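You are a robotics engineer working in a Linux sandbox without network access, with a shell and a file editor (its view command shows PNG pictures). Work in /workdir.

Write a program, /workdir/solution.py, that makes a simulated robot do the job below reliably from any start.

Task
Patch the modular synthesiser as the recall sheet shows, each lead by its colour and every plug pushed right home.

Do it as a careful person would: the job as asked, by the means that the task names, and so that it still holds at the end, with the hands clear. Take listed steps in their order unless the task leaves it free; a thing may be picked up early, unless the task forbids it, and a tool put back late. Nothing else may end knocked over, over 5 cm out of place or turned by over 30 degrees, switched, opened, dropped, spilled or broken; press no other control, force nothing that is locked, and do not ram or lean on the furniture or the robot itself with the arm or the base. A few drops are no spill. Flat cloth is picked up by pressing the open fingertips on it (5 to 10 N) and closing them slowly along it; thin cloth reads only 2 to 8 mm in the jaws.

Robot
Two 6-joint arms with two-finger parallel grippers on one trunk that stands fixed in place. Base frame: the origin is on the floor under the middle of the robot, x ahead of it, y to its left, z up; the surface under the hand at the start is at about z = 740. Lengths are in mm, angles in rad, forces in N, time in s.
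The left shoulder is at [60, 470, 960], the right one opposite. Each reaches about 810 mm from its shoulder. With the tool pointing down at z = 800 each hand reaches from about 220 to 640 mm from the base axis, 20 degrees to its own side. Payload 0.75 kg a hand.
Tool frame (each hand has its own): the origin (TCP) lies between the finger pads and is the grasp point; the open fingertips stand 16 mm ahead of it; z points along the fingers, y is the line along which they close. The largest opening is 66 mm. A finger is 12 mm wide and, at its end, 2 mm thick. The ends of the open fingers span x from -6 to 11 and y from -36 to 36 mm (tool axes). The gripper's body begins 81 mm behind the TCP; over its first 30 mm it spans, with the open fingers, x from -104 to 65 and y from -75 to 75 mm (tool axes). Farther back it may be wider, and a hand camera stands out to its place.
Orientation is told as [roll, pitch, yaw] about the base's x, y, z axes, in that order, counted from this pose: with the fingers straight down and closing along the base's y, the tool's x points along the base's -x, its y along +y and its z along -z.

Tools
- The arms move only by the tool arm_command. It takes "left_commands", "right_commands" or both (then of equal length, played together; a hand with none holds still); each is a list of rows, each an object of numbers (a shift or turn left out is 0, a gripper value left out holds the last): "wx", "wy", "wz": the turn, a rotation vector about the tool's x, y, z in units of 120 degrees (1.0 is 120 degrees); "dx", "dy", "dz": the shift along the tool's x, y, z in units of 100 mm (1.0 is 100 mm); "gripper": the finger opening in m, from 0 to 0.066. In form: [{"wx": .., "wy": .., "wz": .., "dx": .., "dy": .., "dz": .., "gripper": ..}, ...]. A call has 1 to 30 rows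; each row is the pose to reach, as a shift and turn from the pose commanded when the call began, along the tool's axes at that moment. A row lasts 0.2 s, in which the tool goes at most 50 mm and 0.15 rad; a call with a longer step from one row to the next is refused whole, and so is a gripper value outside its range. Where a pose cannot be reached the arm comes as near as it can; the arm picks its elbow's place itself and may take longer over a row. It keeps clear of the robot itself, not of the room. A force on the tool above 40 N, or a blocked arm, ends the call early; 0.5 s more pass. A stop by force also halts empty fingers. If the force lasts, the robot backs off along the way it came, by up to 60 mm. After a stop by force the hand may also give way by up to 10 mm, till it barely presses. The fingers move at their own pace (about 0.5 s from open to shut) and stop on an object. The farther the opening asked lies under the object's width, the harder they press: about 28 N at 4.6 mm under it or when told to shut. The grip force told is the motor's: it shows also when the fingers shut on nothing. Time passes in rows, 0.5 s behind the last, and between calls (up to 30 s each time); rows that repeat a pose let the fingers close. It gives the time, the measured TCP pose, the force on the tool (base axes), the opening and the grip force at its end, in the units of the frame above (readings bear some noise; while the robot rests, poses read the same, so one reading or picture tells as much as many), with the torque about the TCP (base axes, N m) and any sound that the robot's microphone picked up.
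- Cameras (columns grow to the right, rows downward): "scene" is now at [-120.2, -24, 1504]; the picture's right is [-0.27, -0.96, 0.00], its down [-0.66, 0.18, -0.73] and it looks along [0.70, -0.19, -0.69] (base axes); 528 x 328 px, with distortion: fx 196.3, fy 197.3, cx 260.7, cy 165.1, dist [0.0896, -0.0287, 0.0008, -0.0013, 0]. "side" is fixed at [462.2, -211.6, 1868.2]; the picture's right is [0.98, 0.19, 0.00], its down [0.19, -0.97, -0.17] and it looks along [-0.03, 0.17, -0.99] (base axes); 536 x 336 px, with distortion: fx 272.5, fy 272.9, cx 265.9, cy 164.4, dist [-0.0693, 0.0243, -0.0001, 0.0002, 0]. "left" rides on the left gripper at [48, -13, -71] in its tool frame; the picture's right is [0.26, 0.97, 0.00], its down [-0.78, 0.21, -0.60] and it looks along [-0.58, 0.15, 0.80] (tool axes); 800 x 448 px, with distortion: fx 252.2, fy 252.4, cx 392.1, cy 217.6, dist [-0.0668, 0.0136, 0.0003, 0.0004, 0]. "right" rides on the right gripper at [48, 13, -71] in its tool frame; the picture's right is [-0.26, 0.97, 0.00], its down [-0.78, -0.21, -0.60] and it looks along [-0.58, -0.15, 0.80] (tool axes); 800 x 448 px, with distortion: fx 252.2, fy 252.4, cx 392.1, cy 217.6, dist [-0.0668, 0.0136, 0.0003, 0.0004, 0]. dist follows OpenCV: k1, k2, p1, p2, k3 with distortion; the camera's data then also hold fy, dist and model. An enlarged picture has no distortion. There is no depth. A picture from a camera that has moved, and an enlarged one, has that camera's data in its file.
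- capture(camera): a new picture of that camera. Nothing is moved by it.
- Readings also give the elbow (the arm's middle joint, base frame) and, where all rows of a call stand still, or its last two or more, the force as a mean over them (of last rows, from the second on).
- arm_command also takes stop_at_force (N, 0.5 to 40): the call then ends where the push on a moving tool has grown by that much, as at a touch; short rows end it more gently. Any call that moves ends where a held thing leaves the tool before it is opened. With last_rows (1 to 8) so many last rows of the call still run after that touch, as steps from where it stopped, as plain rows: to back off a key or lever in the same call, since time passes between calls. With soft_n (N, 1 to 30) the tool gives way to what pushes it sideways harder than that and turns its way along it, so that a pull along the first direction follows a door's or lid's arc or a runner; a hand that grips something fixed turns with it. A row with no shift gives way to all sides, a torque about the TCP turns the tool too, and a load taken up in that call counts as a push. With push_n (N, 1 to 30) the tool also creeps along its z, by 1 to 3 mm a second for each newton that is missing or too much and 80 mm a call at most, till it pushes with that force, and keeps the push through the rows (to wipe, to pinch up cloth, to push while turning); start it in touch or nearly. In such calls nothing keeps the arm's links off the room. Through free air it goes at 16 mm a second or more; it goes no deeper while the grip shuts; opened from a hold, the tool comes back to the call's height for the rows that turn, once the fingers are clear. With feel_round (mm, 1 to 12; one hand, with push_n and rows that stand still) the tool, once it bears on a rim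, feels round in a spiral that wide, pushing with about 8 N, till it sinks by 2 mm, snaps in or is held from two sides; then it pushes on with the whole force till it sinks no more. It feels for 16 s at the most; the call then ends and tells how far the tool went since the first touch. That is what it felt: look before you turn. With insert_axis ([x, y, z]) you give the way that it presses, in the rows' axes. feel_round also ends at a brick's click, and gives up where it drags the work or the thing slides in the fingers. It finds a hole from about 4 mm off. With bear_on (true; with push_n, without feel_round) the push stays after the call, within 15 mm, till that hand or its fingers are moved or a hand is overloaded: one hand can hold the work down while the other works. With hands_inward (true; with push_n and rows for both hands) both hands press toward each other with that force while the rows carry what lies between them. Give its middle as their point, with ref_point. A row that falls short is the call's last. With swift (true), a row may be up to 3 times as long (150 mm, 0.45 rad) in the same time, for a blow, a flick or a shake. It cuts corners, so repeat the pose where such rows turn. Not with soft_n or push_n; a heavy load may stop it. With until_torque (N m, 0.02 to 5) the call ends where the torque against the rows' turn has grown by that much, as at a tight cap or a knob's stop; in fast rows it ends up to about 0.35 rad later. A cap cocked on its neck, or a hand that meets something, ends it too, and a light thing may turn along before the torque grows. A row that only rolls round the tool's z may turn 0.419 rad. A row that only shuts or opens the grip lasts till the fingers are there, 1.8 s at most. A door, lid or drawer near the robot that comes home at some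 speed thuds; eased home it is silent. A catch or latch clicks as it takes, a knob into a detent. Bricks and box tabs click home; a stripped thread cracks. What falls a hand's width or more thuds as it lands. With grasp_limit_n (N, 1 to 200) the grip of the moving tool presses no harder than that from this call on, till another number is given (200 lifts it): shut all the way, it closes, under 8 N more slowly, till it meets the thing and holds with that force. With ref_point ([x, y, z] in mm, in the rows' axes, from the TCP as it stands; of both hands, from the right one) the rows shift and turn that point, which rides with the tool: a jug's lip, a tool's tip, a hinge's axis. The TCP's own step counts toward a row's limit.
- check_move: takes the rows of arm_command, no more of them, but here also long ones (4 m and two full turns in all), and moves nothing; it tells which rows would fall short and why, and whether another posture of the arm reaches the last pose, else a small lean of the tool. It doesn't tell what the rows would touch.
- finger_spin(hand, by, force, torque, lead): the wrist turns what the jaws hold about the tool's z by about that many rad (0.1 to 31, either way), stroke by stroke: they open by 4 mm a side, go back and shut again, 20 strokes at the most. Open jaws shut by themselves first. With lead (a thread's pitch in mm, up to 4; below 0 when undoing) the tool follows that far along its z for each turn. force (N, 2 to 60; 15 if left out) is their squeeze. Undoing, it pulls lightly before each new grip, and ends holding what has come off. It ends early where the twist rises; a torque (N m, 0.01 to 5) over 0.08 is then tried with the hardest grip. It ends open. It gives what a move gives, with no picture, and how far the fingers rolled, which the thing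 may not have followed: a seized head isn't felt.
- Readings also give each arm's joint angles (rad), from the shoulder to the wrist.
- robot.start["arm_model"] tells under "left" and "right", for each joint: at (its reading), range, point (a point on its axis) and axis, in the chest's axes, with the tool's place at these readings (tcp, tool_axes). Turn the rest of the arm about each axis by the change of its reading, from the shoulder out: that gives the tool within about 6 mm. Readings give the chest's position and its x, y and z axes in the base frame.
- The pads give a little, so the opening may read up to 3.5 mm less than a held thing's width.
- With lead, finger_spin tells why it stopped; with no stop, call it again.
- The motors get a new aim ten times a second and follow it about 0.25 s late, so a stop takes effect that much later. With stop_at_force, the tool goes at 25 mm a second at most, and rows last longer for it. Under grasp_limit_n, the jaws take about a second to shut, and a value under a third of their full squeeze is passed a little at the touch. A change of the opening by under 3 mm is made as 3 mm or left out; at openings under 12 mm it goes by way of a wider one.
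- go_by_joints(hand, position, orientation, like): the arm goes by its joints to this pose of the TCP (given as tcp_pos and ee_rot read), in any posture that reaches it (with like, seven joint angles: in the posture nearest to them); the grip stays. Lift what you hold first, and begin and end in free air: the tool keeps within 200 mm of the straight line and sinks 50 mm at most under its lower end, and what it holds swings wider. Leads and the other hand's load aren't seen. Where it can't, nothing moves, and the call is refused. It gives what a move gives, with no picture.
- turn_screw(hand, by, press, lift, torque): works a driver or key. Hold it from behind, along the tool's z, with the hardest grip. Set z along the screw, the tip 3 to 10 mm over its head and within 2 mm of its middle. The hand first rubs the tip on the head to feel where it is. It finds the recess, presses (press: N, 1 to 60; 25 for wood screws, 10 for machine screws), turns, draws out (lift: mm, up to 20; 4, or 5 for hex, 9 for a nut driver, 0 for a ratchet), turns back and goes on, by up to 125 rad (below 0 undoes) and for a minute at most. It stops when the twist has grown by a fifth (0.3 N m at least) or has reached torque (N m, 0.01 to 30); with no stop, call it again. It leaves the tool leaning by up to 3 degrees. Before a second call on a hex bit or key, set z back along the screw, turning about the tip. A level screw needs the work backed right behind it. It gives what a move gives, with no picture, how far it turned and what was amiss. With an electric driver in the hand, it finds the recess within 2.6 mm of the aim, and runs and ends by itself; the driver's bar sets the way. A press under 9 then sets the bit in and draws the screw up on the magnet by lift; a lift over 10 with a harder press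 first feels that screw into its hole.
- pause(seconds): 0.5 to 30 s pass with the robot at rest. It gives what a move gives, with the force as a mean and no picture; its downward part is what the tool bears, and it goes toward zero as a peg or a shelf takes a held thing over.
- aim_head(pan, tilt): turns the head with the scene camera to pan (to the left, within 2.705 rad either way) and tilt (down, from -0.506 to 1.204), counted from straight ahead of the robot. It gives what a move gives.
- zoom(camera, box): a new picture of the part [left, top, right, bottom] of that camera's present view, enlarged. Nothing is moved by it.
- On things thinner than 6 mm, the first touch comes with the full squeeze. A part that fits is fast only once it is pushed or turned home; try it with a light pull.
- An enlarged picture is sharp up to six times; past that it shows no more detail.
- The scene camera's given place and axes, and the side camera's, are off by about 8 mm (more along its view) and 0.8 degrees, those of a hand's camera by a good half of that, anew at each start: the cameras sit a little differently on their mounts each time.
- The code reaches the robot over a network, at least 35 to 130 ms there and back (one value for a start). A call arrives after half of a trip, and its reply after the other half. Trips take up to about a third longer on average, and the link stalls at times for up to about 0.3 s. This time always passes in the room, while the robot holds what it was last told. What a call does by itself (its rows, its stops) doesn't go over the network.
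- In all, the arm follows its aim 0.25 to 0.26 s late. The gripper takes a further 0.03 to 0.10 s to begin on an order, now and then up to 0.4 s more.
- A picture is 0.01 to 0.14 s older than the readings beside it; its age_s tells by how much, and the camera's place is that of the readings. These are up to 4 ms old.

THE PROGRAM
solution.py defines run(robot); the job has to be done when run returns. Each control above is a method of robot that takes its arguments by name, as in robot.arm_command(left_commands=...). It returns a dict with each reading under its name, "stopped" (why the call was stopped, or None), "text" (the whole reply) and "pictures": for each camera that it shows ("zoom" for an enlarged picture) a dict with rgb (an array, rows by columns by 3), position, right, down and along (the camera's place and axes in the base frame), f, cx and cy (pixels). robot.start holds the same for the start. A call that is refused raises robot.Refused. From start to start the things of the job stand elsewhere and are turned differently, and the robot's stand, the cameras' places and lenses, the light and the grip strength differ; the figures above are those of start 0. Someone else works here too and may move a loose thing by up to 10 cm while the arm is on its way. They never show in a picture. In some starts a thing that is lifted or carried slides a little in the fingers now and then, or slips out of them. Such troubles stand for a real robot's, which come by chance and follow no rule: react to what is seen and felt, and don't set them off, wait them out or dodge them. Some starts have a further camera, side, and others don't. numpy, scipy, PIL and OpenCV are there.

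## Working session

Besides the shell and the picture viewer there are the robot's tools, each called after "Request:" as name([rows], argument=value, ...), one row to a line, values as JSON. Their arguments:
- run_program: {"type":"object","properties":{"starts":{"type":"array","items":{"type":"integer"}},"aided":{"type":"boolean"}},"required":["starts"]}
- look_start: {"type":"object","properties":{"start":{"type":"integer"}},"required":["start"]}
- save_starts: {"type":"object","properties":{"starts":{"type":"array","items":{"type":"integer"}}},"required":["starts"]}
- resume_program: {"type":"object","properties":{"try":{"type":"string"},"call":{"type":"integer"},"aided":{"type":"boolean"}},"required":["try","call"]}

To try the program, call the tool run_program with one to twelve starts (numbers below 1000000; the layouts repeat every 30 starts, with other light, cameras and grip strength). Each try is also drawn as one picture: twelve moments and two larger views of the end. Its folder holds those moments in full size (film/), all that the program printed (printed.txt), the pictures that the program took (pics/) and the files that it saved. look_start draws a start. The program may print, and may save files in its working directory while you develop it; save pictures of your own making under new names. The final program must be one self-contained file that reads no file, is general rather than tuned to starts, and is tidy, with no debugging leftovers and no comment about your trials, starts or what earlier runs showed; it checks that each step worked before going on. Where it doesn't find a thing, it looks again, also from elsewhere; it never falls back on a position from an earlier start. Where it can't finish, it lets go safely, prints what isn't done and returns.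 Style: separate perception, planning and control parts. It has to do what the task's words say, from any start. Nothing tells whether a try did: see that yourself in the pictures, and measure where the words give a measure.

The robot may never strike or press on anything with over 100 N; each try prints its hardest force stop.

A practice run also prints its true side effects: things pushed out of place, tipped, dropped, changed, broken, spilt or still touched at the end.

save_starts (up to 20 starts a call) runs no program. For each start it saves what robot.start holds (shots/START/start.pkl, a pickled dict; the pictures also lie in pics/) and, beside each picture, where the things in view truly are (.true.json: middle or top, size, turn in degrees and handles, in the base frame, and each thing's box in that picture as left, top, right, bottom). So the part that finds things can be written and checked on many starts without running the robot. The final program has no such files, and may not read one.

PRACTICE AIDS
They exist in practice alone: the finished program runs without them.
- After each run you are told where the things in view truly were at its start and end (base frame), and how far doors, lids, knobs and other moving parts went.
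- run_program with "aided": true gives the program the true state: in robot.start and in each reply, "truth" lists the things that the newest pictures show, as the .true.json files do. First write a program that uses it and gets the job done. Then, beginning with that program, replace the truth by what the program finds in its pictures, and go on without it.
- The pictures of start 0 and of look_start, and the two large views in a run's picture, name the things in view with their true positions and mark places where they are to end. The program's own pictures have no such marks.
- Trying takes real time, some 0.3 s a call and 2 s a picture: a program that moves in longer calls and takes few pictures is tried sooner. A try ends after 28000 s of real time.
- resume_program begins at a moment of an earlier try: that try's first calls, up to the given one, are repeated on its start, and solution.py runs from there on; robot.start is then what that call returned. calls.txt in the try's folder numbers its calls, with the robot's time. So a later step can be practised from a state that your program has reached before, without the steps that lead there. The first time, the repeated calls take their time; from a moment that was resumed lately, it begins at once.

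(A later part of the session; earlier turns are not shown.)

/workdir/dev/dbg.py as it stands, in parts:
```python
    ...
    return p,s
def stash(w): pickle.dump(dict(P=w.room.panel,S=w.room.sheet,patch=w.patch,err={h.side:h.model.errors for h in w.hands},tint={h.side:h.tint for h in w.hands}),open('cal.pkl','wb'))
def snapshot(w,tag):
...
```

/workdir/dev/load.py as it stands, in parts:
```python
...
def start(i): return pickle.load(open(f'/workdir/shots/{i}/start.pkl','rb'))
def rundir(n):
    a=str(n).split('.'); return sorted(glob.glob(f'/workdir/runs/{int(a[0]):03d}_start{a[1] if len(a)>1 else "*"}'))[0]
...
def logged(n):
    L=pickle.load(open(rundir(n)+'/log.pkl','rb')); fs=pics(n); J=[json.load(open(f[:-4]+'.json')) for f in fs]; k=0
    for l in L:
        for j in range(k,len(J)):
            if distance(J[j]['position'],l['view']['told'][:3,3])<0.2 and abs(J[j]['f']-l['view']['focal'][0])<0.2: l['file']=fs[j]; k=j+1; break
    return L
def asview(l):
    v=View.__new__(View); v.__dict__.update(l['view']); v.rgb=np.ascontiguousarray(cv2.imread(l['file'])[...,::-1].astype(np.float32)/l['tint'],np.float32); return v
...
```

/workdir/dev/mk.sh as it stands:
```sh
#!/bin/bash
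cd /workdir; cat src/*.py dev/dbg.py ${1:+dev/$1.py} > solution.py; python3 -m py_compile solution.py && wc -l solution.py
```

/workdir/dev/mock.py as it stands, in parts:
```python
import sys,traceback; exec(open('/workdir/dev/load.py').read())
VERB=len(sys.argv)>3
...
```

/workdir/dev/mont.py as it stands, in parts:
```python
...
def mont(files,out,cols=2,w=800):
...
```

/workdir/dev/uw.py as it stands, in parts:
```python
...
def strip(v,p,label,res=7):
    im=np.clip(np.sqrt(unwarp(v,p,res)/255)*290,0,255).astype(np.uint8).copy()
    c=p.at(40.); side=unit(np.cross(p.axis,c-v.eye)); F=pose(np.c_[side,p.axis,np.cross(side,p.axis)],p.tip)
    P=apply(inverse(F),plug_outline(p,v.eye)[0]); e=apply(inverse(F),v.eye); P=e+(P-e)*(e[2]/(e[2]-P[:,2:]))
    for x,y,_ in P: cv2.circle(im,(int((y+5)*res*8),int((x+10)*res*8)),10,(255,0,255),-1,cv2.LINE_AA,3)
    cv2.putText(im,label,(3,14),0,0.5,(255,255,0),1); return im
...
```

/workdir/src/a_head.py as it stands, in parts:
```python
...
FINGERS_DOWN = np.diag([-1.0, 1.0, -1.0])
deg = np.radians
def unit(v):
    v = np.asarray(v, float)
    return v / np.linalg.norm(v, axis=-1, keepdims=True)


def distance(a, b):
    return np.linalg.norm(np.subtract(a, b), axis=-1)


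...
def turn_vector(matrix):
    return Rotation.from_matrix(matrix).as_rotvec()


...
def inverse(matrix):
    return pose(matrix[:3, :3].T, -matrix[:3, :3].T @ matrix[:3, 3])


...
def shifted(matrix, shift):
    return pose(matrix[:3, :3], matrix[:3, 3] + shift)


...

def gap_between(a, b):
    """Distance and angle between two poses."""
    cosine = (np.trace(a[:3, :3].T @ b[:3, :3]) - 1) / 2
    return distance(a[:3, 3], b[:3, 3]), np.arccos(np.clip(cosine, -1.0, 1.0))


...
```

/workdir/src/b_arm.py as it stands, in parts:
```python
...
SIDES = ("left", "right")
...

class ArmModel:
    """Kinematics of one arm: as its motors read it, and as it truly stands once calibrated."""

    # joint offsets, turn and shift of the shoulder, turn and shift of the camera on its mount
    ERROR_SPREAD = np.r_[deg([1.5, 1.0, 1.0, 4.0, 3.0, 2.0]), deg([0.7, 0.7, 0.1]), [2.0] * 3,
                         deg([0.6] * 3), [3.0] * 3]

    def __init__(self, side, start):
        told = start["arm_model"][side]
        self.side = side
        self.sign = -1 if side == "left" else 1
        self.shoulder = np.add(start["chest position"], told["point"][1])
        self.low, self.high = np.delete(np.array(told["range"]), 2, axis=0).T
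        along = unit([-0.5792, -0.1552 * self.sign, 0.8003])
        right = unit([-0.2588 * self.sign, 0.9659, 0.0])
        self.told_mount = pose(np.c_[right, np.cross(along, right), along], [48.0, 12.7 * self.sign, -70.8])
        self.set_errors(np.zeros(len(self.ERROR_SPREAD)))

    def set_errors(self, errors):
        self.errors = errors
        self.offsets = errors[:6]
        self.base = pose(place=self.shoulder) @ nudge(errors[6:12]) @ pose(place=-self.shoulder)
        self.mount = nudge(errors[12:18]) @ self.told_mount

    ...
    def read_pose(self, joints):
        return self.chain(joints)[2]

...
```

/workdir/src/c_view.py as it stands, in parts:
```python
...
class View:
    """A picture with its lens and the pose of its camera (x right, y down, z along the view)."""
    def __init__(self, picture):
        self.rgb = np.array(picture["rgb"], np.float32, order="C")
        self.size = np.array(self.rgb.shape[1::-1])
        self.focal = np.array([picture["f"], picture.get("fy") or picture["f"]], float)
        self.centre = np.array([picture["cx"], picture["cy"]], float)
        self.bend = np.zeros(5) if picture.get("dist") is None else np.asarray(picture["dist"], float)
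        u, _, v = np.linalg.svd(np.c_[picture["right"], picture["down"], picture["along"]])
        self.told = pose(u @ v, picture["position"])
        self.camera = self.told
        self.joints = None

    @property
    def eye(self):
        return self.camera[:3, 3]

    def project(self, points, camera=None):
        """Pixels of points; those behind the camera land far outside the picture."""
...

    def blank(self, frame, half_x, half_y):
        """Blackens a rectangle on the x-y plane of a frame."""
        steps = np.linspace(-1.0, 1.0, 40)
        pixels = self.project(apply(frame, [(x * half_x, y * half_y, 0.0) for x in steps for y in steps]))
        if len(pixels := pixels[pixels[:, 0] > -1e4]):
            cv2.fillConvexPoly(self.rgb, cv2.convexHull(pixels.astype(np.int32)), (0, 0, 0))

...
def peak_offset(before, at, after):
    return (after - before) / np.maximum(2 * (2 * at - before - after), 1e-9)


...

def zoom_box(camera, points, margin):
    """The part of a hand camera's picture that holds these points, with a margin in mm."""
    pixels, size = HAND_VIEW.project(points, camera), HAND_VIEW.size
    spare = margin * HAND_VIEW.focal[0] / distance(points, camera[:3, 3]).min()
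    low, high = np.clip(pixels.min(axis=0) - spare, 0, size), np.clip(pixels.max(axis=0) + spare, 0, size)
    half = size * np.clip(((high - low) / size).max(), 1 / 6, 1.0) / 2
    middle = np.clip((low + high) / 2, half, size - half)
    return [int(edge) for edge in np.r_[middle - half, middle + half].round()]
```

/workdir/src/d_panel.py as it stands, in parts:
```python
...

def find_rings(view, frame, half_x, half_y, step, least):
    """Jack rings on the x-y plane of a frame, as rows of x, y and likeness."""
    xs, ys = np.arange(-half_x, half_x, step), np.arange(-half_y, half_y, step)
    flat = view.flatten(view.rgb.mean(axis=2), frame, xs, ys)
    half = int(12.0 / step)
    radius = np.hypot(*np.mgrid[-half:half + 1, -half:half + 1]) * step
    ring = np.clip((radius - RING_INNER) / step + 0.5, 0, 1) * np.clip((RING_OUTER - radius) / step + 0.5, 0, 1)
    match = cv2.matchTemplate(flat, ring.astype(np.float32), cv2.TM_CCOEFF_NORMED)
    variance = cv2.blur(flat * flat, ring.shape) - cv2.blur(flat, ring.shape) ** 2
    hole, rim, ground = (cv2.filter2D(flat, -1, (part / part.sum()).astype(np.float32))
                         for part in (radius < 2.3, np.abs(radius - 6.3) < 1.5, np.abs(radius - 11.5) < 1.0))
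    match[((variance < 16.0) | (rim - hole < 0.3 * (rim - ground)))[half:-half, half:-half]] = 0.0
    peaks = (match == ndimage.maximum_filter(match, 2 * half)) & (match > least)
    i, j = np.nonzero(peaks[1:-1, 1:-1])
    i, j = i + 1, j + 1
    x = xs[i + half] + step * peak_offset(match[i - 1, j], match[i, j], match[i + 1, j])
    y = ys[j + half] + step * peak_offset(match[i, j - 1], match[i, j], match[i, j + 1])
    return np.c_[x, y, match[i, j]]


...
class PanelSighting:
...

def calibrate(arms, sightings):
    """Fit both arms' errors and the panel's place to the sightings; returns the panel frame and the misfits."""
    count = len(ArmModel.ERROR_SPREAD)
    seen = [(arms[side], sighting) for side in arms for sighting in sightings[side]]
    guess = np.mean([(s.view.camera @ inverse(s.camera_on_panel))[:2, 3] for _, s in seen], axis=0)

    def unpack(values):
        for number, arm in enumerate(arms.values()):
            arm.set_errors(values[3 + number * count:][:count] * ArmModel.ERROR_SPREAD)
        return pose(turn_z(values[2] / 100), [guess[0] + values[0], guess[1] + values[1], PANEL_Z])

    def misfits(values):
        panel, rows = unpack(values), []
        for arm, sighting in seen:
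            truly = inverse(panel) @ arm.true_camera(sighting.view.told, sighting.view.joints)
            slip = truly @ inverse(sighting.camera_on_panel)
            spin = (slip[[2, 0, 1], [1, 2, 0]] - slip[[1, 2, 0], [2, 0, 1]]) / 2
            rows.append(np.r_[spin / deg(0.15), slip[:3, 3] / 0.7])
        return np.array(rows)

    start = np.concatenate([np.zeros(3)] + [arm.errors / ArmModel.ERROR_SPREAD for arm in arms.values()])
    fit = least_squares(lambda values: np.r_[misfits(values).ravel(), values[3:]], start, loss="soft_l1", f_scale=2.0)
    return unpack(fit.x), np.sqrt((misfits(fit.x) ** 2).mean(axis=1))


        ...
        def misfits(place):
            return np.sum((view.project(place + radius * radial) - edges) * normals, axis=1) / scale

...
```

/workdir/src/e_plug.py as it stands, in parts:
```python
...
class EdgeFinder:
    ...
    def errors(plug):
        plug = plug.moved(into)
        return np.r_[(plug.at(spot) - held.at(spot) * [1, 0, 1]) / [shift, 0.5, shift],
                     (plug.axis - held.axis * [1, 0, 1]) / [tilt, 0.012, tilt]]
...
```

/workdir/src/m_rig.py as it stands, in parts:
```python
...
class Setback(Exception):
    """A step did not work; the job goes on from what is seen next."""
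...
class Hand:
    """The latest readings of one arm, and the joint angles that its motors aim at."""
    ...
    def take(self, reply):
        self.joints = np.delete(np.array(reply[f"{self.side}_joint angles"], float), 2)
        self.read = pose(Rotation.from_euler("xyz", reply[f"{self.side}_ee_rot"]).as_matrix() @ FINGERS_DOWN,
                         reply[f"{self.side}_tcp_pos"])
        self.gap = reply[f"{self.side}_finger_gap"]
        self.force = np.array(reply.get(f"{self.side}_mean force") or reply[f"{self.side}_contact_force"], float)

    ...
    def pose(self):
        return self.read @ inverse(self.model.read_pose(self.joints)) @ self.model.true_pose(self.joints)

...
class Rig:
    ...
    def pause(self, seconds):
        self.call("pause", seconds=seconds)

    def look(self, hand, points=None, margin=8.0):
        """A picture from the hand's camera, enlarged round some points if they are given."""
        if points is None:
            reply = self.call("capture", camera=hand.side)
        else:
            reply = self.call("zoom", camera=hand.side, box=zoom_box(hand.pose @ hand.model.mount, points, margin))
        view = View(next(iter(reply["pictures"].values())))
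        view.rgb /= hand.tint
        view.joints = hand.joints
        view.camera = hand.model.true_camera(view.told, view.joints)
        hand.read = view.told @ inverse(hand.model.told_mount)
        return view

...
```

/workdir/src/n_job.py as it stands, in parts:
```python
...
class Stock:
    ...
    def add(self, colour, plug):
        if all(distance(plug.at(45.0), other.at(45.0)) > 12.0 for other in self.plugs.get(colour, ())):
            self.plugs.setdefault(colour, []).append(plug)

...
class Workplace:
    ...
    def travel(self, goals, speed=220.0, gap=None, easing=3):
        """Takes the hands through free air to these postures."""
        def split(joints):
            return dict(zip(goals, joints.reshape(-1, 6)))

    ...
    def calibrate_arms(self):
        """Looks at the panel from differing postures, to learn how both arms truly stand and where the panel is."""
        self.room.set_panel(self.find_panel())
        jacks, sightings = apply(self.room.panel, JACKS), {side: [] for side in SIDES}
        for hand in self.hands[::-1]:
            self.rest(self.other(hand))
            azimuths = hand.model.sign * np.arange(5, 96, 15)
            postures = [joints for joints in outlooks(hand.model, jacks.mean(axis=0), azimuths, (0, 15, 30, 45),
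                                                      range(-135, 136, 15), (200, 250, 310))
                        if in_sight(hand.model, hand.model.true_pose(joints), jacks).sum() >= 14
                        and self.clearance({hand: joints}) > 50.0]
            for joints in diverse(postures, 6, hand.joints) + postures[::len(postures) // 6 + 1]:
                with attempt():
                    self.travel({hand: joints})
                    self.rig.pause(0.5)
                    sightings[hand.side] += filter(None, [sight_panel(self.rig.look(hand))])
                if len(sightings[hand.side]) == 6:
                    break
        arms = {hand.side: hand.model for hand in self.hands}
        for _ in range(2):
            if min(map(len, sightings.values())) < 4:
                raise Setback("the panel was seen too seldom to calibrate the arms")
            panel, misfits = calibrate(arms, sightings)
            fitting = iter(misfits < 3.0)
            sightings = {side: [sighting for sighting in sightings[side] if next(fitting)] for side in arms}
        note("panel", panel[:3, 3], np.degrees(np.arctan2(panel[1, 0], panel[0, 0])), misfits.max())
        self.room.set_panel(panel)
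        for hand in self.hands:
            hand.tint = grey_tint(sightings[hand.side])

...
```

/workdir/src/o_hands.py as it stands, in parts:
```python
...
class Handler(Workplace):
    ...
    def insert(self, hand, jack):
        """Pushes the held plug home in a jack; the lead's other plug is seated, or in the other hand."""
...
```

View /workdir/tmp/m.png

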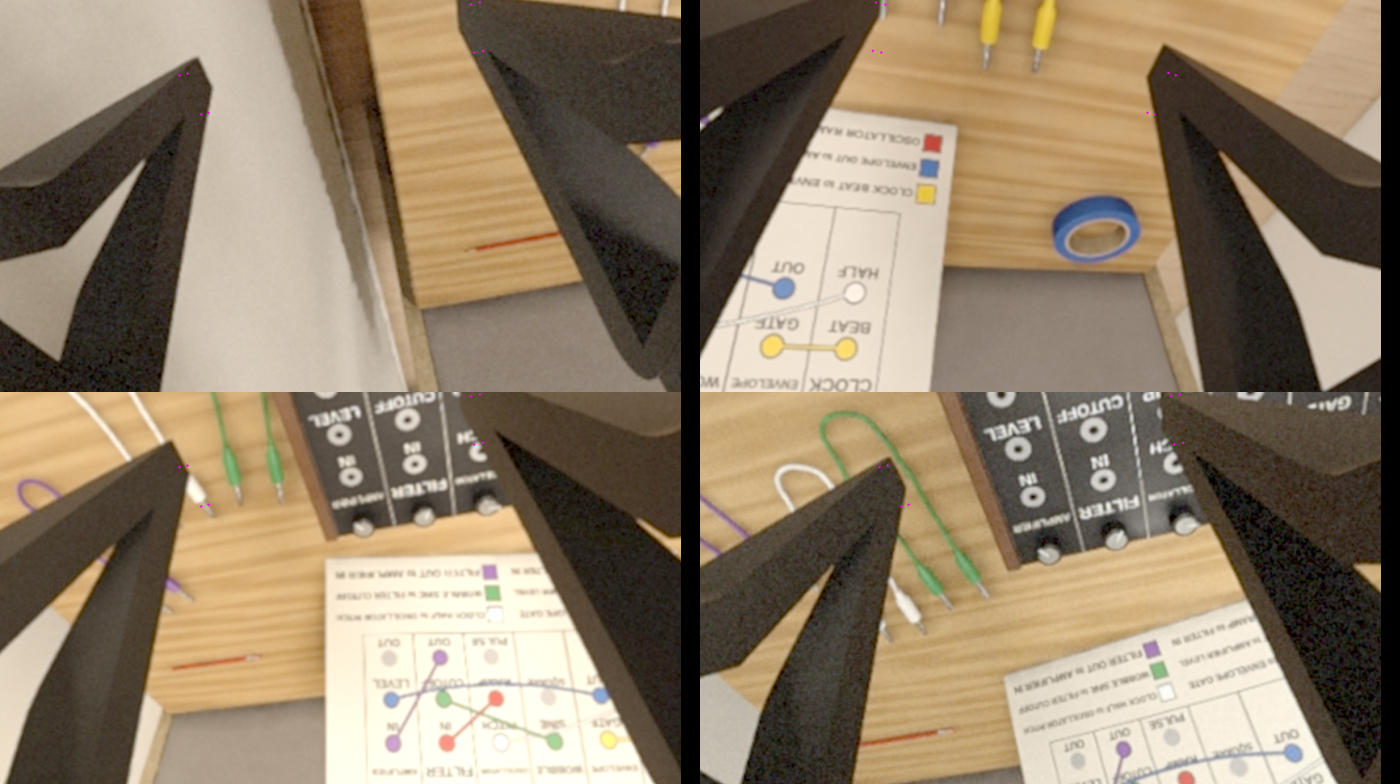

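```bash
cd /workdir && cat > tmp/f2.py <<'E'
exec(open("dev/load.py").read())
sys.path.insert(0,'.'); from dev.mont import mont
def outline(p,s): return np.array([(6+p[0],s*(35+p[1]),-14),(6,s*35,16),(-6,s*33,16),(-6-p[2],s*33,-14)],float)
def tips(views,mount,p,show=None):
    image=np.percentile([np.log(v.rgb.mean(axis=2)+8) for v in views],80,axis=0).astype(np.float32); v=views[0]; out=[]
    for s in (-1,1):
        tip=np.array([0,s*33.,16]); c=v.project(tip,mount); u=v.project(outline(p,s),mount)-c
        big=np.ones((41*4,41*4),np.float32); cv2.fillConvexPoly(big,np.round(((u+20.5)*4-0.5)*16).astype(np.int32),0.0,shift=4)
        wedge=cv2.resize(big,(41,41),interpolation=cv2.INTER_AREA)
        win=cv2.getRectSubPix(image,(121,121),tuple(map(float,c)))
        m=cv2.matchTemplate(win,wedge,cv2.TM_CCOEFF_NORMED); i,j=np.unravel_index(np.argmax(m[1:-1,1:-1]),(79,79)); i+=1;j+=1
        d=np.array([j-40+peak_offset(*m[i,j-1:j+2]),i-40+peak_offset(*m[i-1:i+2,j])]); out.append((c+d,m[i,j],d))
        if show is not None:
            w=cv2.getRectSubPix(image,(61,61),tuple(map(float,c+d))); w=cv2.resize(np.clip((w-2.5)*80,0,255).astype(np.uint8),None,fx=5,fy=5,interpolation=cv2.INTER_CUBIC); w=cv2.cvtColor(w,cv2.COLOR_GRAY2BGR)
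            cv2.polylines(w,[np.round((u+30.5)*5-0.5).astype(np.int32)],False,(255,0,255),1); show.append(w)
    return out
D=[]
for run in '28.31 28.32 28.33 28.35 34.41 34.42 34.43 34.44 34.45 34.46'.split():
    L=logged(run); c=pickle.load(open(rundir(run)+'/cal.pkl','rb'))
    for s in SIDES:
        m=ArmModel(s,start(0)); m.set_errors(c['err'][s]); D.append((run,s,m,[asview(l) for l in L if l['tag']=='calibrate_arms' and l['side']==s]))
pickle.dump([(r,s,m.errors,[(v.__dict__) for v in vs]) for r,s,m,vs in D],open('tmp/calviews.pkl','wb'))
from scipy.optimize import minimize
r=minimize(lambda p:-np.mean([t[1] for _,_,m,vs in D[8:14] for t in tips(vs,m.mount,p)]),[8,10,8],method='Nelder-Mead',options=dict(maxfev=30,initial_simplex=np.array([8,10,8])+np.r_[np.zeros((1,3)),np.eye(3)*3])); print(r.x,r.fun)
show=[]
for run,s,m,vs in D:
    t=tips(vs,m.mount,r.x,show); px=np.array([a[0] for a in t]); P=np.array([[0,-33.,16],[0,33,16]])
    f=least_squares(lambda d:(vs[0].project(P,shifted(m.mount,d))-px).ravel(),np.zeros(3))
    print(run,s,len(vs),[round(float(a[1]),2) for a in t],'shift',f.x,'res',np.abs(f.fun).max().round(2),'est',m.errors[15:18])
im=np.vstack([np.hstack(show[i:i+8]) for i in range(16,40,8)]); cv2.imwrite('tmp/m.png',cv2.resize(im,None,fx=0.55,fy=0.55,interpolation=cv2.INTER_AREA))
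E
python3 tmp/f2.py
```

```text
[-0.08 21.41 -6.59] -0.9348065257072449
28.31 left 6 [0.93, 0.94] shift [-1.96 -0.18 -2.4 ] res 0.18 est [-2.73  3.08 -0.35]
28.31 right 6 [0.95, 0.91] shift [-2.24  0.01 -1.66] res 1.16 est [-1.86  2.45  4.66]
28.32 left 6 [0.9, 0.93] shift [-2.14 -0.55 -0.71] res 0.4 est [-1.89  4.72 -0.55]
28.32 right 6 [0.93, 0.94] shift [-1.9   0.13 -2.01] res 0.63 est [ 2.11  1.3  -5.36]
28.33 left 6 [0.91, 0.95] shift [-1.95 -0.45 -1.05] res 0.02 est [ 2.34 -1.93 -0.74]
28.33 right 6 [0.95, 0.94] shift [-2.07  0.31 -1.45] res 0.01 est [  4.12   0.2  -11.2 ]
28.35 left 6 [0.91, 0.95] shift [-1.67 -0.24 -1.17] res 0.5 est [ 0.48 -1.64 -4.09]
28.35 right 6 [0.95, 0.94] shift [-1.85  0.18 -1.54] res 0.74 est [ 1.08 -0.63  1.93]
34.41 left 6 [0.94, 0.95] shift [-2.08 -0.42 -1.26] res 0.04 est [-2.16  5.61 -0.51]
34.41 right 6 [0.96, 0.96] shift [-2.24 -0.01 -2.57] res 0.26 est [ 6.42  0.17 -9.07]
34.42 left 6 [0.94, 0.94] shift [-2.46 -0.48 -2.13] res 0.41 est [-1.83  2.36 -4.49]
34.42 right 6 [0.84, 0.95] shift [-8.52 -1.41  6.18] res 0.54 est [  9.62   2.35 -18.43]
34.43 left 6 [0.94, 0.95] shift [-2.05 -0.43 -2.69] res 0.86 est [-0.05  1.51 -6.02]
34.43 right 6 [0.94, 0.92] shift [-1.79  0.14 -1.14] res 0.49 est [-2.29 -1.44  5.83]
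34.44 left 6 [0.93, 0.94] shift [-1.77 -0.68 -2.09] res 0.21 est [-1.54 -0.78  3.5 ]
34.44 right 6 [0.95, 0.91] shift [-2.1   0.14 -1.91] res 0.28 est [-3.78  1.52 -2.38]
34.45 left 6 [0.92, 0.95] shift [-2.1  -0.67 -0.87] res 0.52 est [-1.89 -3.32  3.16]
34.45 right 6 [0.95, 0.94] shift [-1.81  0.37 -2.34] res 0.09 est [ 2.83  1.03 -5.2 ]
34.46 left 6 [0.92, 0.93] shift [-1.94 -0.32 -1.34] res 0.72 est [ 1.52  4.54 -0.3 ]
34.46 right 6 [0.86, 0.91] shift [-1.81  0.14 -1.51] res 0.6 est [ 0.97 -2.26  0.44]
```

View /workdir/tmp/m.png

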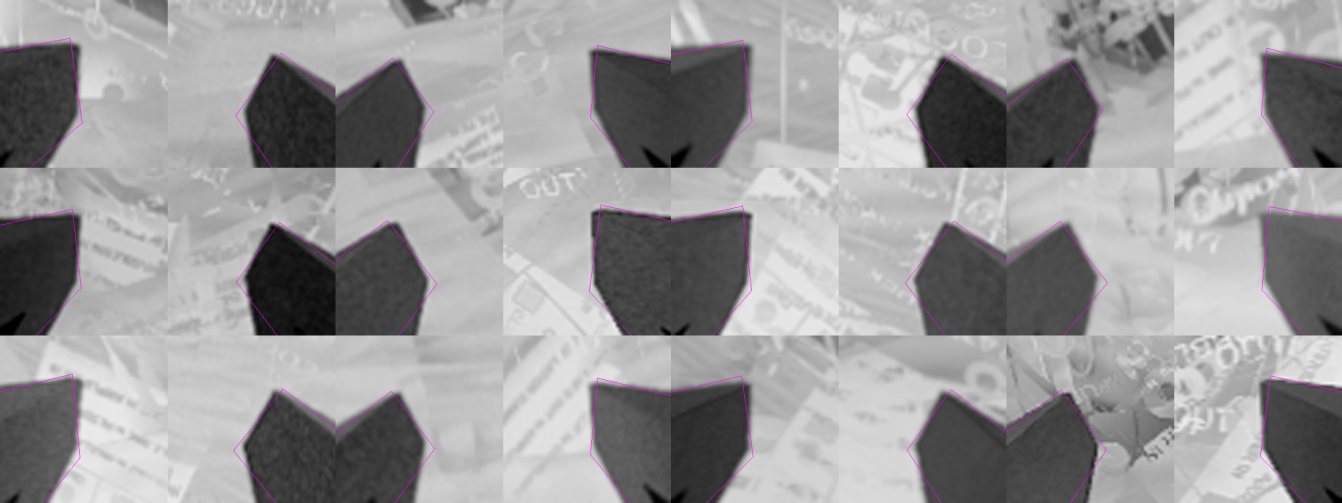

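```bash
cd /workdir && cat > tmp/f3.py <<'E'
exec(open("dev/load.py").read())
from scipy.optimize import minimize
D=[]
for r,s,e,vs in pickle.load(open('tmp/calviews.pkl','rb')):
    if (r,s)==('34.42','right'): continue
    m=ArmModel(s,start(0)); m.set_errors(e); v=View.__new__(View); v.__dict__.update(vs[0])
    D.append((m,v,np.percentile([np.log(w['rgb'].mean(axis=2)+8) for w in vs],80,axis=0).astype(np.float32)))
def outline(p,s): return np.array([(p[0]+2,s*(p[1]+p[5]),-14),(p[0],s*p[1],16),(p[2],s*p[3],16+p[4]),(p[2]+p[6],s*p[3],-14)],float)
def score(p):
    t=[]
    for m,v,image in D:
        for s in (-1,1):
            c=v.project(np.array([0,s*33.,16]),m.mount); u=v.project(outline(p,s),m.mount)-c
            big=np.ones((41*4,41*4),np.float32); cv2.fillConvexPoly(big,np.round(((u+20.5)*4-0.5)*16).astype(np.int32),0.0,shift=4)
            t.append(cv2.matchTemplate(cv2.getRectSubPix(image,(41,41),tuple(map(float,c))),cv2.resize(big,(41,41),interpolation=cv2.INTER_AREA),cv2.TM_CCOEFF_NORMED)[0,0])
    return -np.mean(t)
x=np.array([6,35,-3,33,0,20,-2.])
for _ in range(2):
    r=minimize(score,x,method='Nelder-Mead',options=dict(maxfev=500,initial_simplex=x+np.r_[np.zeros((1,7)),np.eye(7)*1.0])); x=r.x; print(r.x,r.fun)
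E
python3 tmp/f3.py
```

```text
[ 8.59 33.2  -1.65 32.88 -0.86 21.28 -2.82] -0.9649462699890137
[ 8.42 33.2  -1.32 32.79 -1.   25.15 -4.13] -0.966089129447937
```

```bash
cd /workdir && cat > tmp/e.py <<'E'
import sys; sys.path.insert(0,'/workdir')
from dev.ed import *
sub('src/b_arm.py','deg([0.6] * 3), [3.0] * 3]','deg([0.6] * 3), [4.0, 3.0, 5.0]]')
sub('src/d_panel.py','''def calibrate(arms, sightings):
    """Fit both arms' errors and the panel's place to the sightings; returns the panel frame and the misfits."""
    count = len(ArmModel.ERROR_SPREAD)
''','''def find_fingertips(views, mount):
    """The open fingers' tips in the tool frame, and their pixels: they stay dark in all of a hand's views."""
    image = np.percentile([np.log(view.rgb.mean(axis=2) + 8.0) for view in views], 80, axis=0).astype(np.float32)
    found = []
    for mirror in ([1, -1, 1], [1, 1, 1]):
        tip, wedge = views[0].project(FINGER_TIP * mirror, mount), np.ones((164, 164), np.float32)
        corners = views[0].project(FINGER_OUTLINE * mirror, mount) - tip
        cv2.fillConvexPoly(wedge, np.round((corners * 4 + 81.5) * 16).astype(np.int32), 0.0, shift=4)
        match = cv2.matchTemplate(cv2.getRectSubPix(image, (141, 141), tuple(map(float, tip))),
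                                  cv2.resize(wedge, (41, 41), interpolation=cv2.INTER_AREA), cv2.TM_CCOEFF_NORMED)
        i, j = np.add(np.unravel_index(np.argmax(match[1:-1, 1:-1]), (99, 99)), 1)
        if match[i, j] > 0.75:
            found.append((FINGER_TIP * mirror,
                          tip - 50 + [j + peak_offset(*match[i, j - 1:j + 2]), i + peak_offset(*match[i - 1:i + 2, j])]))
    return found


def calibrate(arms, sightings):
    """Fits both arms' errors and the panel's place to the sightings; returns the panel frame and the misfits."""
    count = len(ArmModel.ERROR_SPREAD)
    tips = [(arm, sightings[side][0].view, *found) for side, arm in arms.items()
            for found in find_fingertips([sighting.view for sighting in sightings[side]], arm.mount)]
''')
sub('src/d_panel.py','''    start = np.concatenate([np.zeros(3)]''','''    def errors(values):
        return np.concatenate([misfits(values).ravel(), values[3:]]
                              + [(view.project(tip, arm.mount) - pixel) / 0.7 for arm, view, tip, pixel in tips])

    start = np.concatenate([np.zeros(3)]''')
sub('src/d_panel.py','least_squares(lambda values: np.r_[misfits(values).ravel(), values[3:]], start,','least_squares(errors, start,')
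sub('src/d_panel.py','''

def find_rings(''','''
# The end of an open finger as its hand's camera sees it, in the tool frame.
FINGER_TIP = np.array([0.0, 33.0, 16.0])
FINGER_OUTLINE = np.array([(10.4, 58.0, -14.0), (8.4, 33.2, 16.0), (-1.3, 32.8, 15.0), (-5.4, 32.8, -14.0)])


def find_rings(''')
sub('src/n_job.py','''                    self.travel({hand: joints})
                    self.rig.pause(0.5)''','''                    self.travel({hand: joints}, gap=66.0)
                    self.rig.pause(0.5)''')
E
python3 tmp/e.py; cat > tmp/f4.py <<'E'
exec(open("dev/load.py").read())
C={}
for r,s,e,vs in pickle.load(open('tmp/calviews.pkl','rb')):
    V=[]
    for d in vs:
        v=View.__new__(View); v.__dict__.update(d); V.append(v)
    C.setdefault(r,{})[s]=(e,[x for x in map(sight_panel,V) if x])
for r,c in C.items():
    arms={s:ArmModel(s,start(0)) for s in SIDES}; S={s:c[s][1] for s in SIDES}; P0=pickle.load(open(rundir(r)+'/cal.pkl','rb'))['P']
    for _ in range(2): P,mis=calibrate(arms,S)
    print(r,P[:2,3]-P0[:2,3],mis.max().round(2),*[(arms[s].errors[15:]-c[s][0][15:],np.degrees(arms[s].errors[:6]-c[s][0][:6]).round(1),arms[s].errors[9:12].round(1)) for s in SIDES])
E
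python3 tmp/f4.py | sed 's/array//g'
```

```text
28.31 [0.1  0.22] 0.51 (([-0.  ,  0.03, -0.49]), ([-0. ,  0. ,  0. , -0. ,  0. , -0.1]), ([-0.3, -1.6, -0.7])) (([-0.12, -0.23,  0.1 ]), ([-0. ,  0. , -0. , -0. , -0. , -0.5]), ([0.3, 1.6, 0.2]))
28.32 [ 0.04 -0.28] 0.43 (([ 0.08, -0.23,  0.83]), ([ 0. , -0.1,  0. ,  0. , -0. ,  0.3]), ([-0.1,  0.9,  1. ])) (([-0.01, -0.17, -0.18]), ([-0. , -0. ,  0. , -0. ,  0. , -0.3]), ([ 0.1, -0.9, -0.5]))
28.33 [-0.01 -0.03] 0.41 (([-0.  , -0.18,  0.38]), ([ 0. , -0. ,  0. ,  0. , -0. , -0.1]), ([0. , 0.4, 0.3])) (([-0.05,  0.03,  0.21]), ([ 0., -0.,  0.,  0., -0., -0.]), ([ 0. , -0.4,  0.4]))
28.35 [ 0.11 -0.12] 0.78 (([ 0.22, -0.02,  0.46]), ([ 0., -0.,  0.,  0., -0.,  0.]), ([ 0. , -1.2,  1.7])) (([-0.  , -0.14,  0.06]), ([-0. , -0. , -0. , -0. ,  0. ,  0.3]), ([ 0. ,  1.2, -0.6]))
34.41 [ 0.04 -0.3 ] 1.18 (([ 0.1 , -0.21,  0.41]), ([ 0. , -0. ,  0. ,  0. , -0. ,  0.1]), ([ 0.2, -1.9,  1.7])) (([-0.37, -0.28, -0.75]), ([-0. ,  0. , -0. , -0. ,  0. ,  0.1]), ([-0.2,  2. , -0. ]))
34.42 [-36.78 -15.59] 0.91 (([-0.3 , -0.17, -0.53]), ([ 0. , -0. ,  0. , -0. ,  0. ,  0.1]), ([-0.4, -1.4, -0.9])) (([-1.08, -0.29, -0.99]), ([ 0. ,  0.1, -0.1,  0. ,  0.1, -0.4]), ([0.4, 1.4, 0.2]))
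34.43 [-30.4  137.34] 0.65 (([-0.12, -0.07, -0.61]), ([-0. ,  0. , -0. ,  0. ,  0. , -0.4]), ([ 0.1,  0.2, -0.3])) (([ 0.22, -0.08,  0.34]), ([ 0. ,  0. ,  0. ,  0. , -0. ,  0.2]), ([-0.1, -0.2, -0.2]))
34.44 [ 0.15 -0.15] 1.15 (([ 0.09, -0.25, -0.28]), ([ 0. ,  0. , -0. ,  0. ,  0. ,  0.2]), ([-0. ,  0.8,  0.4])) (([ 0.21, -0.09,  0.08]), ([ 0. , -0. ,  0. , -0. , -0. ,  0.6]), ([ 0. , -0.8,  0.2]))
34.45 [16.65 15.54] 0.38 (([-0.02, -0.26,  0.64]), ([ 0. , -0.1,  0.1,  0. , -0. , -0.4]), ([0.1, 1.3, 0.9])) (([-0.03,  0.04, -0.38]), ([ 0. ,  0. , -0. ,  0. ,  0. , -0.1]), ([-0.1, -1.3,  0.4]))
34.46 [-0.12 -0.02] 0.45 (([ 0.15, -0.11,  0.25]), ([ 0. , -0. ,  0. ,  0. , -0. , -0.1]), ([0.1, 0. , 0.9])) (([0.17, 0.01, 0.04]), ([ 0. , -0. ,  0. , -0. , -0. ,  0.1]), ([-0.1, -0. , -0. ]))
```

```bash
cd /workdir && cat > tmp/f5.py <<'E'
exec(open("dev/load.py").read())
C={}
for r,s,e,vs in pickle.load(open('tmp/calviews.pkl','rb')):
    if r!='34.42': continue
    V=[]
    for d in vs:
        v=View.__new__(View); v.__dict__.update(d); V.append(v)
    C[s]=(e,[x for x in map(sight_panel,V) if x])
arms={s:ArmModel(s,start(0)) for s in SIDES}; S={s:C[s][1] for s in SIDES}
for _ in range(3):
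    P,mis=calibrate(arms,S); a=arms['right']; v=S['right'][0].view
    print(mis,np.degrees(a.errors[:9]),a.errors[9:12],np.degrees(a.errors[12:15]),a.errors[15:])
    print([(px,px-v.project(t,a.mount),px-v.project(t,a.told_mount)) for t,px in find_fingertips([x.view for x in S['right']],a.mount)])
print(v.focal,v.centre,v.bend,S['left'][0].view.focal,S['left'][0].view.centre)
for x in S['right']: print(x.view.joints,(inverse(a.read_pose(x.view.joints))@x.view.told)[:3,3],len(x.jacks))
print(a.told_mount)
import json; print([l for l in open(rundir('34.42')+'/pics/000_right.json')][:1][0][:600])
E
python3 tmp/f5.py | sed 's/array//g'
```

```text
[0.42 0.46 0.24 0.3  0.18 0.38 0.44 0.45 0.53 0.35 0.79 0.5 ] [-1.   -0.32  0.51  1.28  0.82 -3.1   0.11  0.   -0.  ] [0.36 1.4  1.07] [-0.27  0.02  0.27] [  8.87   2.18 -18.25]
[(([323.01, 197.84]), ([-5.35, -1.91]), ([ 7.06, -6.61])), (([469.08, 162.03]), ([ 6.72, -5.29]), ([-8.01, -4.75]))]
[0.45 0.43 0.24 0.3  0.19 0.38 0.71 0.51 0.41 0.48 0.91 0.52] [-1.   -0.23  0.43  1.29  0.87 -3.03  0.12 -0.04 -0.  ] [0.37 1.42 0.15] [-0.28  0.05  0.22] [  8.54   2.06 -19.42]
[(([322.94, 197.79]), ([-5.82, -0.08]), ([ 6.99, -6.65])), (([468.84, 161.82]), ([ 6.89, -3.78]), ([-8.25, -4.96]))]
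[0.44 0.44 0.24 0.29 0.18 0.38 0.72 0.52 0.4  0.48 0.91 0.52] [-1.   -0.23  0.43  1.29  0.87 -3.03  0.12 -0.04 -0.  ] [0.37 1.42 0.13] [-0.28  0.05  0.22] [  8.53   2.06 -19.45]
[(([322.94, 197.8 ]), ([-5.82, -0.04]), ([ 6.99, -6.65])), (([468.82, 161.82]), ([ 6.88, -3.73]), ([-8.27, -4.96]))]
[252.2 252.4] [392.1 217.6] [-0.07  0.01  0.    0.    0.  ] [252.2 252.4] [392.1 217.6]
[0.7  0.35 1.39 0.39 1.02 0.73] [ 42.62  11.15 -62.61] 14
[ 1.01  0.82  0.62 -0.16  1.5   1.18] [ 42.44  11.21 -63.12] 14
[ 1.41  0.53  1.35 -0.83  1.18  2.14] [ 41.9   11.22 -62.49] 14
[ 1.19  0.16  1.85 -0.8   0.58 -1.21] [ 41.63  11.33 -62.94] 14
[ 0.95  0.84  0.56 -0.02  1.48 -2.01] [ 42.56  11.05 -63.44] 13
[ 0.58  0.24  1.75  0.85  0.74 -2.92] [ 41.4   11.47 -62.31] 13
[[ -0.26  -0.77  -0.58  48.  ]
 [  0.97  -0.21  -0.16  12.7 ]
 [  0.    -0.6    0.8  -70.8 ]
 [  0.     0.     0.     1.  ]]
{"position": [249.5, -592.5, 1132.6], "right": [0.2582, 0.9661, 0.0041], "down": [0.7855, -0.2124, 0.5813], "along": [0.5625, -0.1468, -0.8137], "f": 252.2, "cx": 392.1, "cy": 217.6, "fy": 252.4, "dist": [-0.0668, 0.0136, 0.0003, 0.0004, 0], "model": "radial", "age_s": 0.09}
```

```bash
cd /workdir && cat > tmp/f6.py <<'E'
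exec(open("dev/load.py").read())
for i in sorted(int(f.split('/')[-2]) for f in glob.glob('shots/*/start.pkl')):
    st=start(i); o=[]
    for s in SIDES:
        h=Hand(s,st); v=View(st['pictures'][s]); m=inverse(h.read)@v.told; d=m@inverse(h.model.told_mount)
        o.append(f"{(m[:3,3]-h.model.told_mount[:3,3]).round(1)} {np.degrees(turn_vector(d[:3,:3])).round(1)} f{v.focal[0]:.0f} {v.size} {v.centre}")
    if i<4 or any(np.abs(np.array(x.split(']')[0].strip('[').split(),float)).max()>0.6 or 'f252' not in x for x in o): print(i,*o,st['chest position'],st['arm_model']['left']['point'][1])
E
python3 tmp/f6.py; ls shots | wc -l; grep -n "told_mount\|HAND_VIEW\|HAND_LENS" src/*.py | cut -c1-150
```

```text
0 [ 0.9 -0.2 -0.2] [0.1 0.2 0.1] f252 [800 448] [392.1 217.6] [ 0.1 -0.2  0.1] [-0.   0.3 -0.2] f252 [800 448] [392.1 217.6] [0.0, -0.1, 959.8] [60.0, 470.0, 0.0]
1 [ 0.1  0.4 -0. ] [0.1 0.3 0.2] f252 [800 448] [392.1 217.6] [ 0.3 -0.3 -0. ] [-0.   0.3 -0.1] f252 [800 448] [392.1 217.6] [-0.1, -0.0, 959.9] [60.0, 470.0, 0.0]
2 [ 0.4 -0.2 -0. ] [0.1 0.2 0.2] f252 [800 448] [392.1 217.6] [-0.  -0.3  0. ] [ 0.   0.2 -0.3] f252 [800 448] [392.1 217.6] [0.1, 0.0, 960.1] [60.0, 470.0, 0.0]
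3 [ 0.2  0.5 -0.3] [0.1 0.2 0.2] f252 [800 448] [392.1 217.6] [0.4 0.3 0.2] [-0.1  0.3 -0.2] f252 [800 448] [392.1 217.6] [0.1, -0.1, 960.1] [60.0, 470.0, 0.0]
6 [0.8 0.  0.2] [0.1 0.3 0.2] f252 [800 448] [392.1 217.6] [ 0.2 -0.4  0.1] [-0.1  0.2 -0.2] f252 [800 448] [392.1 217.6] [-0.0, -0.1, 960.0] [60.0, 470.0, 0.0]
7 [ 0.7  0.5 -0.2] [0.  0.2 0. ] f252 [800 448] [392.1 217.6] [ 0.1 -0.2  0. ] [-0.   0.3 -0.2] f252 [800 448] [392.1 217.6] [0.1, -0.1, 959.7] [60.0, 470.0, 0.0]
8 [-0.3 -0.7 -0. ] [0.1 0.1 0.2] f252 [800 448] [392.1 217.6] [-0.4  0.2  0.1] [-0.1  0.2 -0.1] f252 [800 448] [392.1 217.6] [-0.1, 0.1, 960.0] [60.0, 470.0, 0.0]
9 [-0.9  0.3 -0. ] [0.  0.2 0.3] f252 [800 448] [392.1 217.6] [-0.1  0.5  0.2] [-0.1  0.2 -0.2] f252 [800 448] [392.1 217.6] [0.1, -0.1, 960.2] [60.0, 470.0, 0.0]
10 [ 0.9 -0.1 -0.2] [0.1 0.2 0.1] f252 [800 448] [392.1 217.6] [-0.2 -0.4  0.3] [-0.1  0.3 -0.3] f252 [800 448] [392.1 217.6] [0.1, -0.1, 959.9] [60.0, 470.0, 0.0]
12 [ 1.   0.1 -0.1] [0.1 0.3 0.2] f252 [800 448] [392.1 217.6] [ 0.4 -0.2 -0. ] [-0.   0.2 -0.2] f252 [800 448] [392.1 217.6] [-0.0, -0.0, 960.1] [60.0, 470.0, 0.0]
13 [ 0.6  0.7 -0.2] [0.1 0.2 0.2] f252 [800 448] [392.1 217.6] [ 0.3 -0.1 -0.1] [-0.   0.3 -0.2] f252 [800 448] [392.1 217.6] [0.1, 0.0, 959.9] [60.0, 470.0, 0.0]
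14 [-0.9 -0.1 -0. ] [0.2 0.2 0.2] f252 [800 448] [392.1 217.6] [-0.3 -0.1  0.1] [ 0.   0.3 -0.2] f252 [800 448] [392.1 217.6] [-0.2, -0.0, 960.1] [60.0, 470.0, 0.0]
15 [-0.5  0.7 -0.1] [-0.   0.3  0.2] f252 [800 448] [392.1 217.6] [0.4 0.2 0.1] [-0.   0.3 -0.1] f252 [800 448] [392.1 217.6] [-0.0, 0.0, 960.0] [60.0, 470.0, 0.0]
18 [ 0.7  0.1 -0. ] [0.  0.3 0.2] f252 [800 448] [392.1 217.6] [-0.1 -0.3  0.2] [ 0.   0.3 -0.2] f252 [800 448] [392.1 217.6] [0.2, 0.1, 960.0] [60.0, 470.0, 0.0]
19 [ 0.8 -0.7 -0.2] [0.  0.2 0.2] f252 [800 448] [392.1 217.6] [-0.4 -0.3  0.4] [-0.1  0.3 -0. ] f252 [800 448] [392.1 217.6] [0.0, 0.0, 960.1] [60.0, 470.0, 0.0]
21 [0.7 0.5 0.1] [-0.1  0.1  0.1] f252 [800 448] [392.1 217.6] [ 0.4 -0.3  0. ] [-0.1  0.1 -0.2] f252 [800 448] [392.1 217.6] [0.0, 0.0, 959.9] [60.0, 470.0, 0.0]
22 [-0.4  1.1 -0.1] [0.1 0.1 0.1] f252 [800 448] [392.1 217.6] [0.6 0.3 0. ] [-0.   0.1 -0.1] f252 [800 448] [392.1 217.6] [-0.0, -0.0, 960.1] [60.0, 470.0, 0.0]
24 [ 0.1 -0.8  0.1] [0.  0.3 0.1] f252 [800 448] [392.1 217.6] [-0.2  0.   0.2] [-0.1  0.2 -0.2] f252 [800 448] [392.1 217.6] [0.2, -0.1, 960.1] [60.0, 470.0, 0.0]
26 [-0.9  0.5 -0.2] [0.1 0.2 0.2] f252 [800 448] [392.1 217.6] [0.1 0.2 0.2] [-0.   0.3 -0.1] f252 [800 448] [392.1 217.6] [-0.1, 0.2, 960.0] [60.0, 470.0, 0.0]
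27 [ 0.9 -0.2 -0.1] [0.1 0.2 0.1] f252 [800 448] [392.1 217.6] [ 0.1 -0.3  0.2] [-0.1  0.2 -0.1] f252 [800 448] [392.1 217.6] [-0.1, -0.1, 960.1] [60.0, 470.0, 0.0]
28 [-0.4 -1.  -0.2] [0.  0.2 0.1] f252 [800 448] [392.1 217.6] [-0.2  0.1 -0. ] [-0.1  0.2 -0.2] f252 [800 448] [392.1 217.6] [0.1, -0.2, 960.1] [60.0, 470.0, 0.0]
29 [-1.  -0.1 -0.2] [-0.1  0.2  0.2] f252 [800 448] [392.1 217.6] [ 0.   0.3 -0.1] [-0.2  0.2 -0.1] f252 [800 448] [392.1 217.6] [0.0, 0.2, 959.9] [60.0, 470.0, 0.0]
30
src/b_arm.py:25:        self.told_mount = pose(np.c_[right, np.cross(along, right), along], [48.0, 12.7 * self.sign, -70.8])
src/b_arm.py:32:        self.mount = nudge(errors[12:18]) @ self.told_mount
src/b_arm.py:50:        told = self.read_pose(joints) @ self.told_mount
src/c_view.py:79:HAND_LENS = {"rgb": np.zeros((448, 800, 3)), "f": 252.3, "cx": 392.1, "cy": 217.6, "dist": [-0.067, 0.014, 0, 0, 0],
src/c_view.py:81:HAND_VIEW = View(HAND_LENS)
src/c_view.py:86:    pixels, size = HAND_VIEW.project(points, camera), HAND_VIEW.size
src/c_view.py:87:    spare = margin * HAND_VIEW.focal[0] / distance(points, camera[:3, 3]).min()
src/l_plan.py:16:    pixels = HAND_VIEW.project(points, tool @ model.mount)
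src/l_plan.py:17:    return (rays[..., 0] > -0.46 * rays[..., 2]) & np.all((pixels > 12) & (pixels < HAND_VIEW.size - 12), axis=-1)
src/m_rig.py:124:        hand.read = view.told @ inverse(hand.model.told_mount)
```

```bash
cd /workdir && cat > tmp/e.py <<'E'
import sys; sys.path.insert(0,'/workdir')
from dev.ed import *
cut('src/b_arm.py','''        along = unit([-0.5792''','''        self.set_errors(np.zeros(len''','''        self.lens = View(start["pictures"][side])
        self.told_mount = inverse(told_pose(start, side)) @ self.lens.told
''')
sub('src/b_arm.py','''class ArmModel:''','''def told_pose(reply, side):
    """A tool's pose as the readings tell it."""
    return pose(Rotation.from_euler("xyz", reply[f"{side}_ee_rot"]).as_matrix() @ FINGERS_DOWN, reply[f"{side}_tcp_pos"])


class ArmModel:''')
cut('src/m_rig.py','''        self.read = pose(Rotation.from_euler''','''        self.gap =''','''        self.read = told_pose(reply, self.side)
''')
sub('src/m_rig.py','box=zoom_box(hand.pose @ hand.model.mount, points, margin))','box=hand.model.lens.zoom_box(hand.pose @ hand.model.mount, points, margin))')
sub('src/m_rig.py','''        view.joints = hand.joints
''','''        view.joints, view.told_mount = hand.joints, inverse(hand.read) @ view.told
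''')
cut('src/c_view.py','''HAND_LENS = {''','''def zoom_box''','')
cut('src/c_view.py','''def zoom_box''',None,'')
sub('src/c_view.py','''    def blank(self''','''    def zoom_box(self, camera, points, margin):
        """The part of the picture that holds these points, with a margin in mm, from another place of the camera."""
        pixels, size = self.project(points, camera), self.size
        spare = margin * self.focal[0] / distance(points, camera[:3, 3]).min()
        low, high = np.clip(pixels.min(axis=0) - spare, 0, size), np.clip(pixels.max(axis=0) + spare, 0, size)
        half = size * np.clip(((high - low) / size).max(), 1 / 6, 1.0) / 2
        middle = np.clip((low + high) / 2, half, size - half)
        return [int(edge) for edge in np.r_[middle - half, middle + half].round()]

    def blank(self''')
sub('src/c_view.py','''        self.joints = None
''','''        self.joints = self.told_mount = None
''')
sub('src/l_plan.py','HAND_VIEW','model.lens',5)
sub('src/a_head.py','''def gap_between(''','''def mean_pose(matrices):
    matrices = np.array(matrices)
    return pose(Rotation.from_matrix(matrices[:, :3, :3]).mean().as_matrix(), matrices[:, :3, 3].mean(axis=0))


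def gap_between(''')
sub('src/n_job.py','''                raise Setback("the panel was seen too seldom to calibrate the arms")
''','''                raise Setback("the panel was seen too seldom to calibrate the arms")
            for side, arm in arms.items():
                arm.told_mount = mean_pose([sighting.view.told_mount for sighting in sightings[side]])
''')
sub('dev/dbg.py',"err={h.side:h.model.errors for h in w.hands},","err={h.side:h.model.errors for h in w.hands},tm={h.side:h.model.told_mount for h in w.hands},")
E
python3 tmp/e.py; tail -12 src/c_view.py; cat > tmp/snap.py <<'E'
# snapshots: run.start nth-snapshot-list
exec(open("/workdir/dev/load.py").read())
sys.path.insert(0,'/workdir'); from dev.mont import mont
ims=[]
for a in sys.argv[3:]:
    r,ts=a.split(':'); L=[l for l in logged(r) if l['tag']=='snap']
    for t in ts.split(','):
        cam='side' if t.endswith('s') else 'scene'; t=float(t.rstrip('s')); l=min([l for l in L if l['cam']==cam] or L,key=lambda l:abs(l['t']-t))
        im=cv2.imread(l['file']); im=(np.sqrt(im/255.)*265).clip(0,255).astype(np.uint8) if im.mean()<70 else im
        cv2.putText(im,f"{r} {l['what']} {l['t']:.0f}",(5,20),0,0.6,(0,255,255),2); ims.append(im)
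mont(ims,'/workdir/tmp/m.png',int(sys.argv[1]),int(sys.argv[2]))
E
cp tmp/snap.py dev/snap.py; sed -n '296,327p' runs/034_start43/printed.txt | sed 's/^ *//' | cut -c1-200; python3 dev/snap.py 2 650 34.42:516,516s 34.43:780,790
```

```text
def sample(image, pixels):
    """Image values at pixels (an array of two or three dimensions); zero outside the image."""
    pixels = np.asarray(pixels, np.float32)
    if pixels.ndim == 2:
        return sample(image, pixels[None])[0]
    return cv2.remap(image, pixels[..., 0], pixels[..., 1], cv2.INTER_LINEAR)


def peak_offset(before, at, after):
    return (after - before) / np.maximum(2 * (2 * at - before - after), 1e-9)


>patch_lead white t=760 c=468
plan white [('left', 1), ('left', 6)]
>pick white right t=760 c=468
chose at 3.16
fit#173 0.82 [-1.9 -0.1  5.4] 3.9
fit#174 0.71 [ 0.5 -0.6 -1.8] 0.3
fit#175 0.63 [ 0.2  0.3 -0.5] 0.2
down [-0.2  0.8 -0. ] [-2.5 -2.2  0.3]
grip#176 right 1.5 0.48
holds at 50.0 slant -76.1 [0.4 7.8] 13.1
grip#177 right 0.3 0.75
holds at 50.1 slant -76.2 [0.5 7.9] 12.9
>lift white right t=776 c=480
chose at 0.44
STOPPED stopped in row 14 (right hand): the arm was blocked; the commanded pose is now the measure
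setback: a free move was cut short (stopped in row 14 (right hand): the arm was blocked; the commanded pose is now the measured one)
>recover white t=780 c=485
grip#180 right 0.3 0.67
holds at 50.0 slant -75.8 [0.4 8.4] 12.9
plan white [('left', 6), ('right', 1)]
>hand_over white right t=780 c=486
chose at 0.46
handover [ 300.1   78.2 1408. ] [-0.2 -0.  -1. ]
HEARD heard: thud, thud
STOPPED stopped in row 19 (right hand): the held thing left the tool; the commanded pose is now th
setback: a free move was cut short (stopped in row 19 (right hand): the held thing left the tool; the commanded pose is now the measured one)
>recover white t=786 c=491
setback: the right hand does not hold the white plug
>take_stock white left False t=795 c=500
lying left {'yellow': [[603, 331, 746], [606, 361, 746]], 'blue': [[632, 259, 747], [616, 220, 747]]} {'yellow': 0.0, 'blue': 0.0}
>take_stock white right False t=801 c=504
lying right {'white': [[559, -21, 746]]} {'white': 0.6}
```

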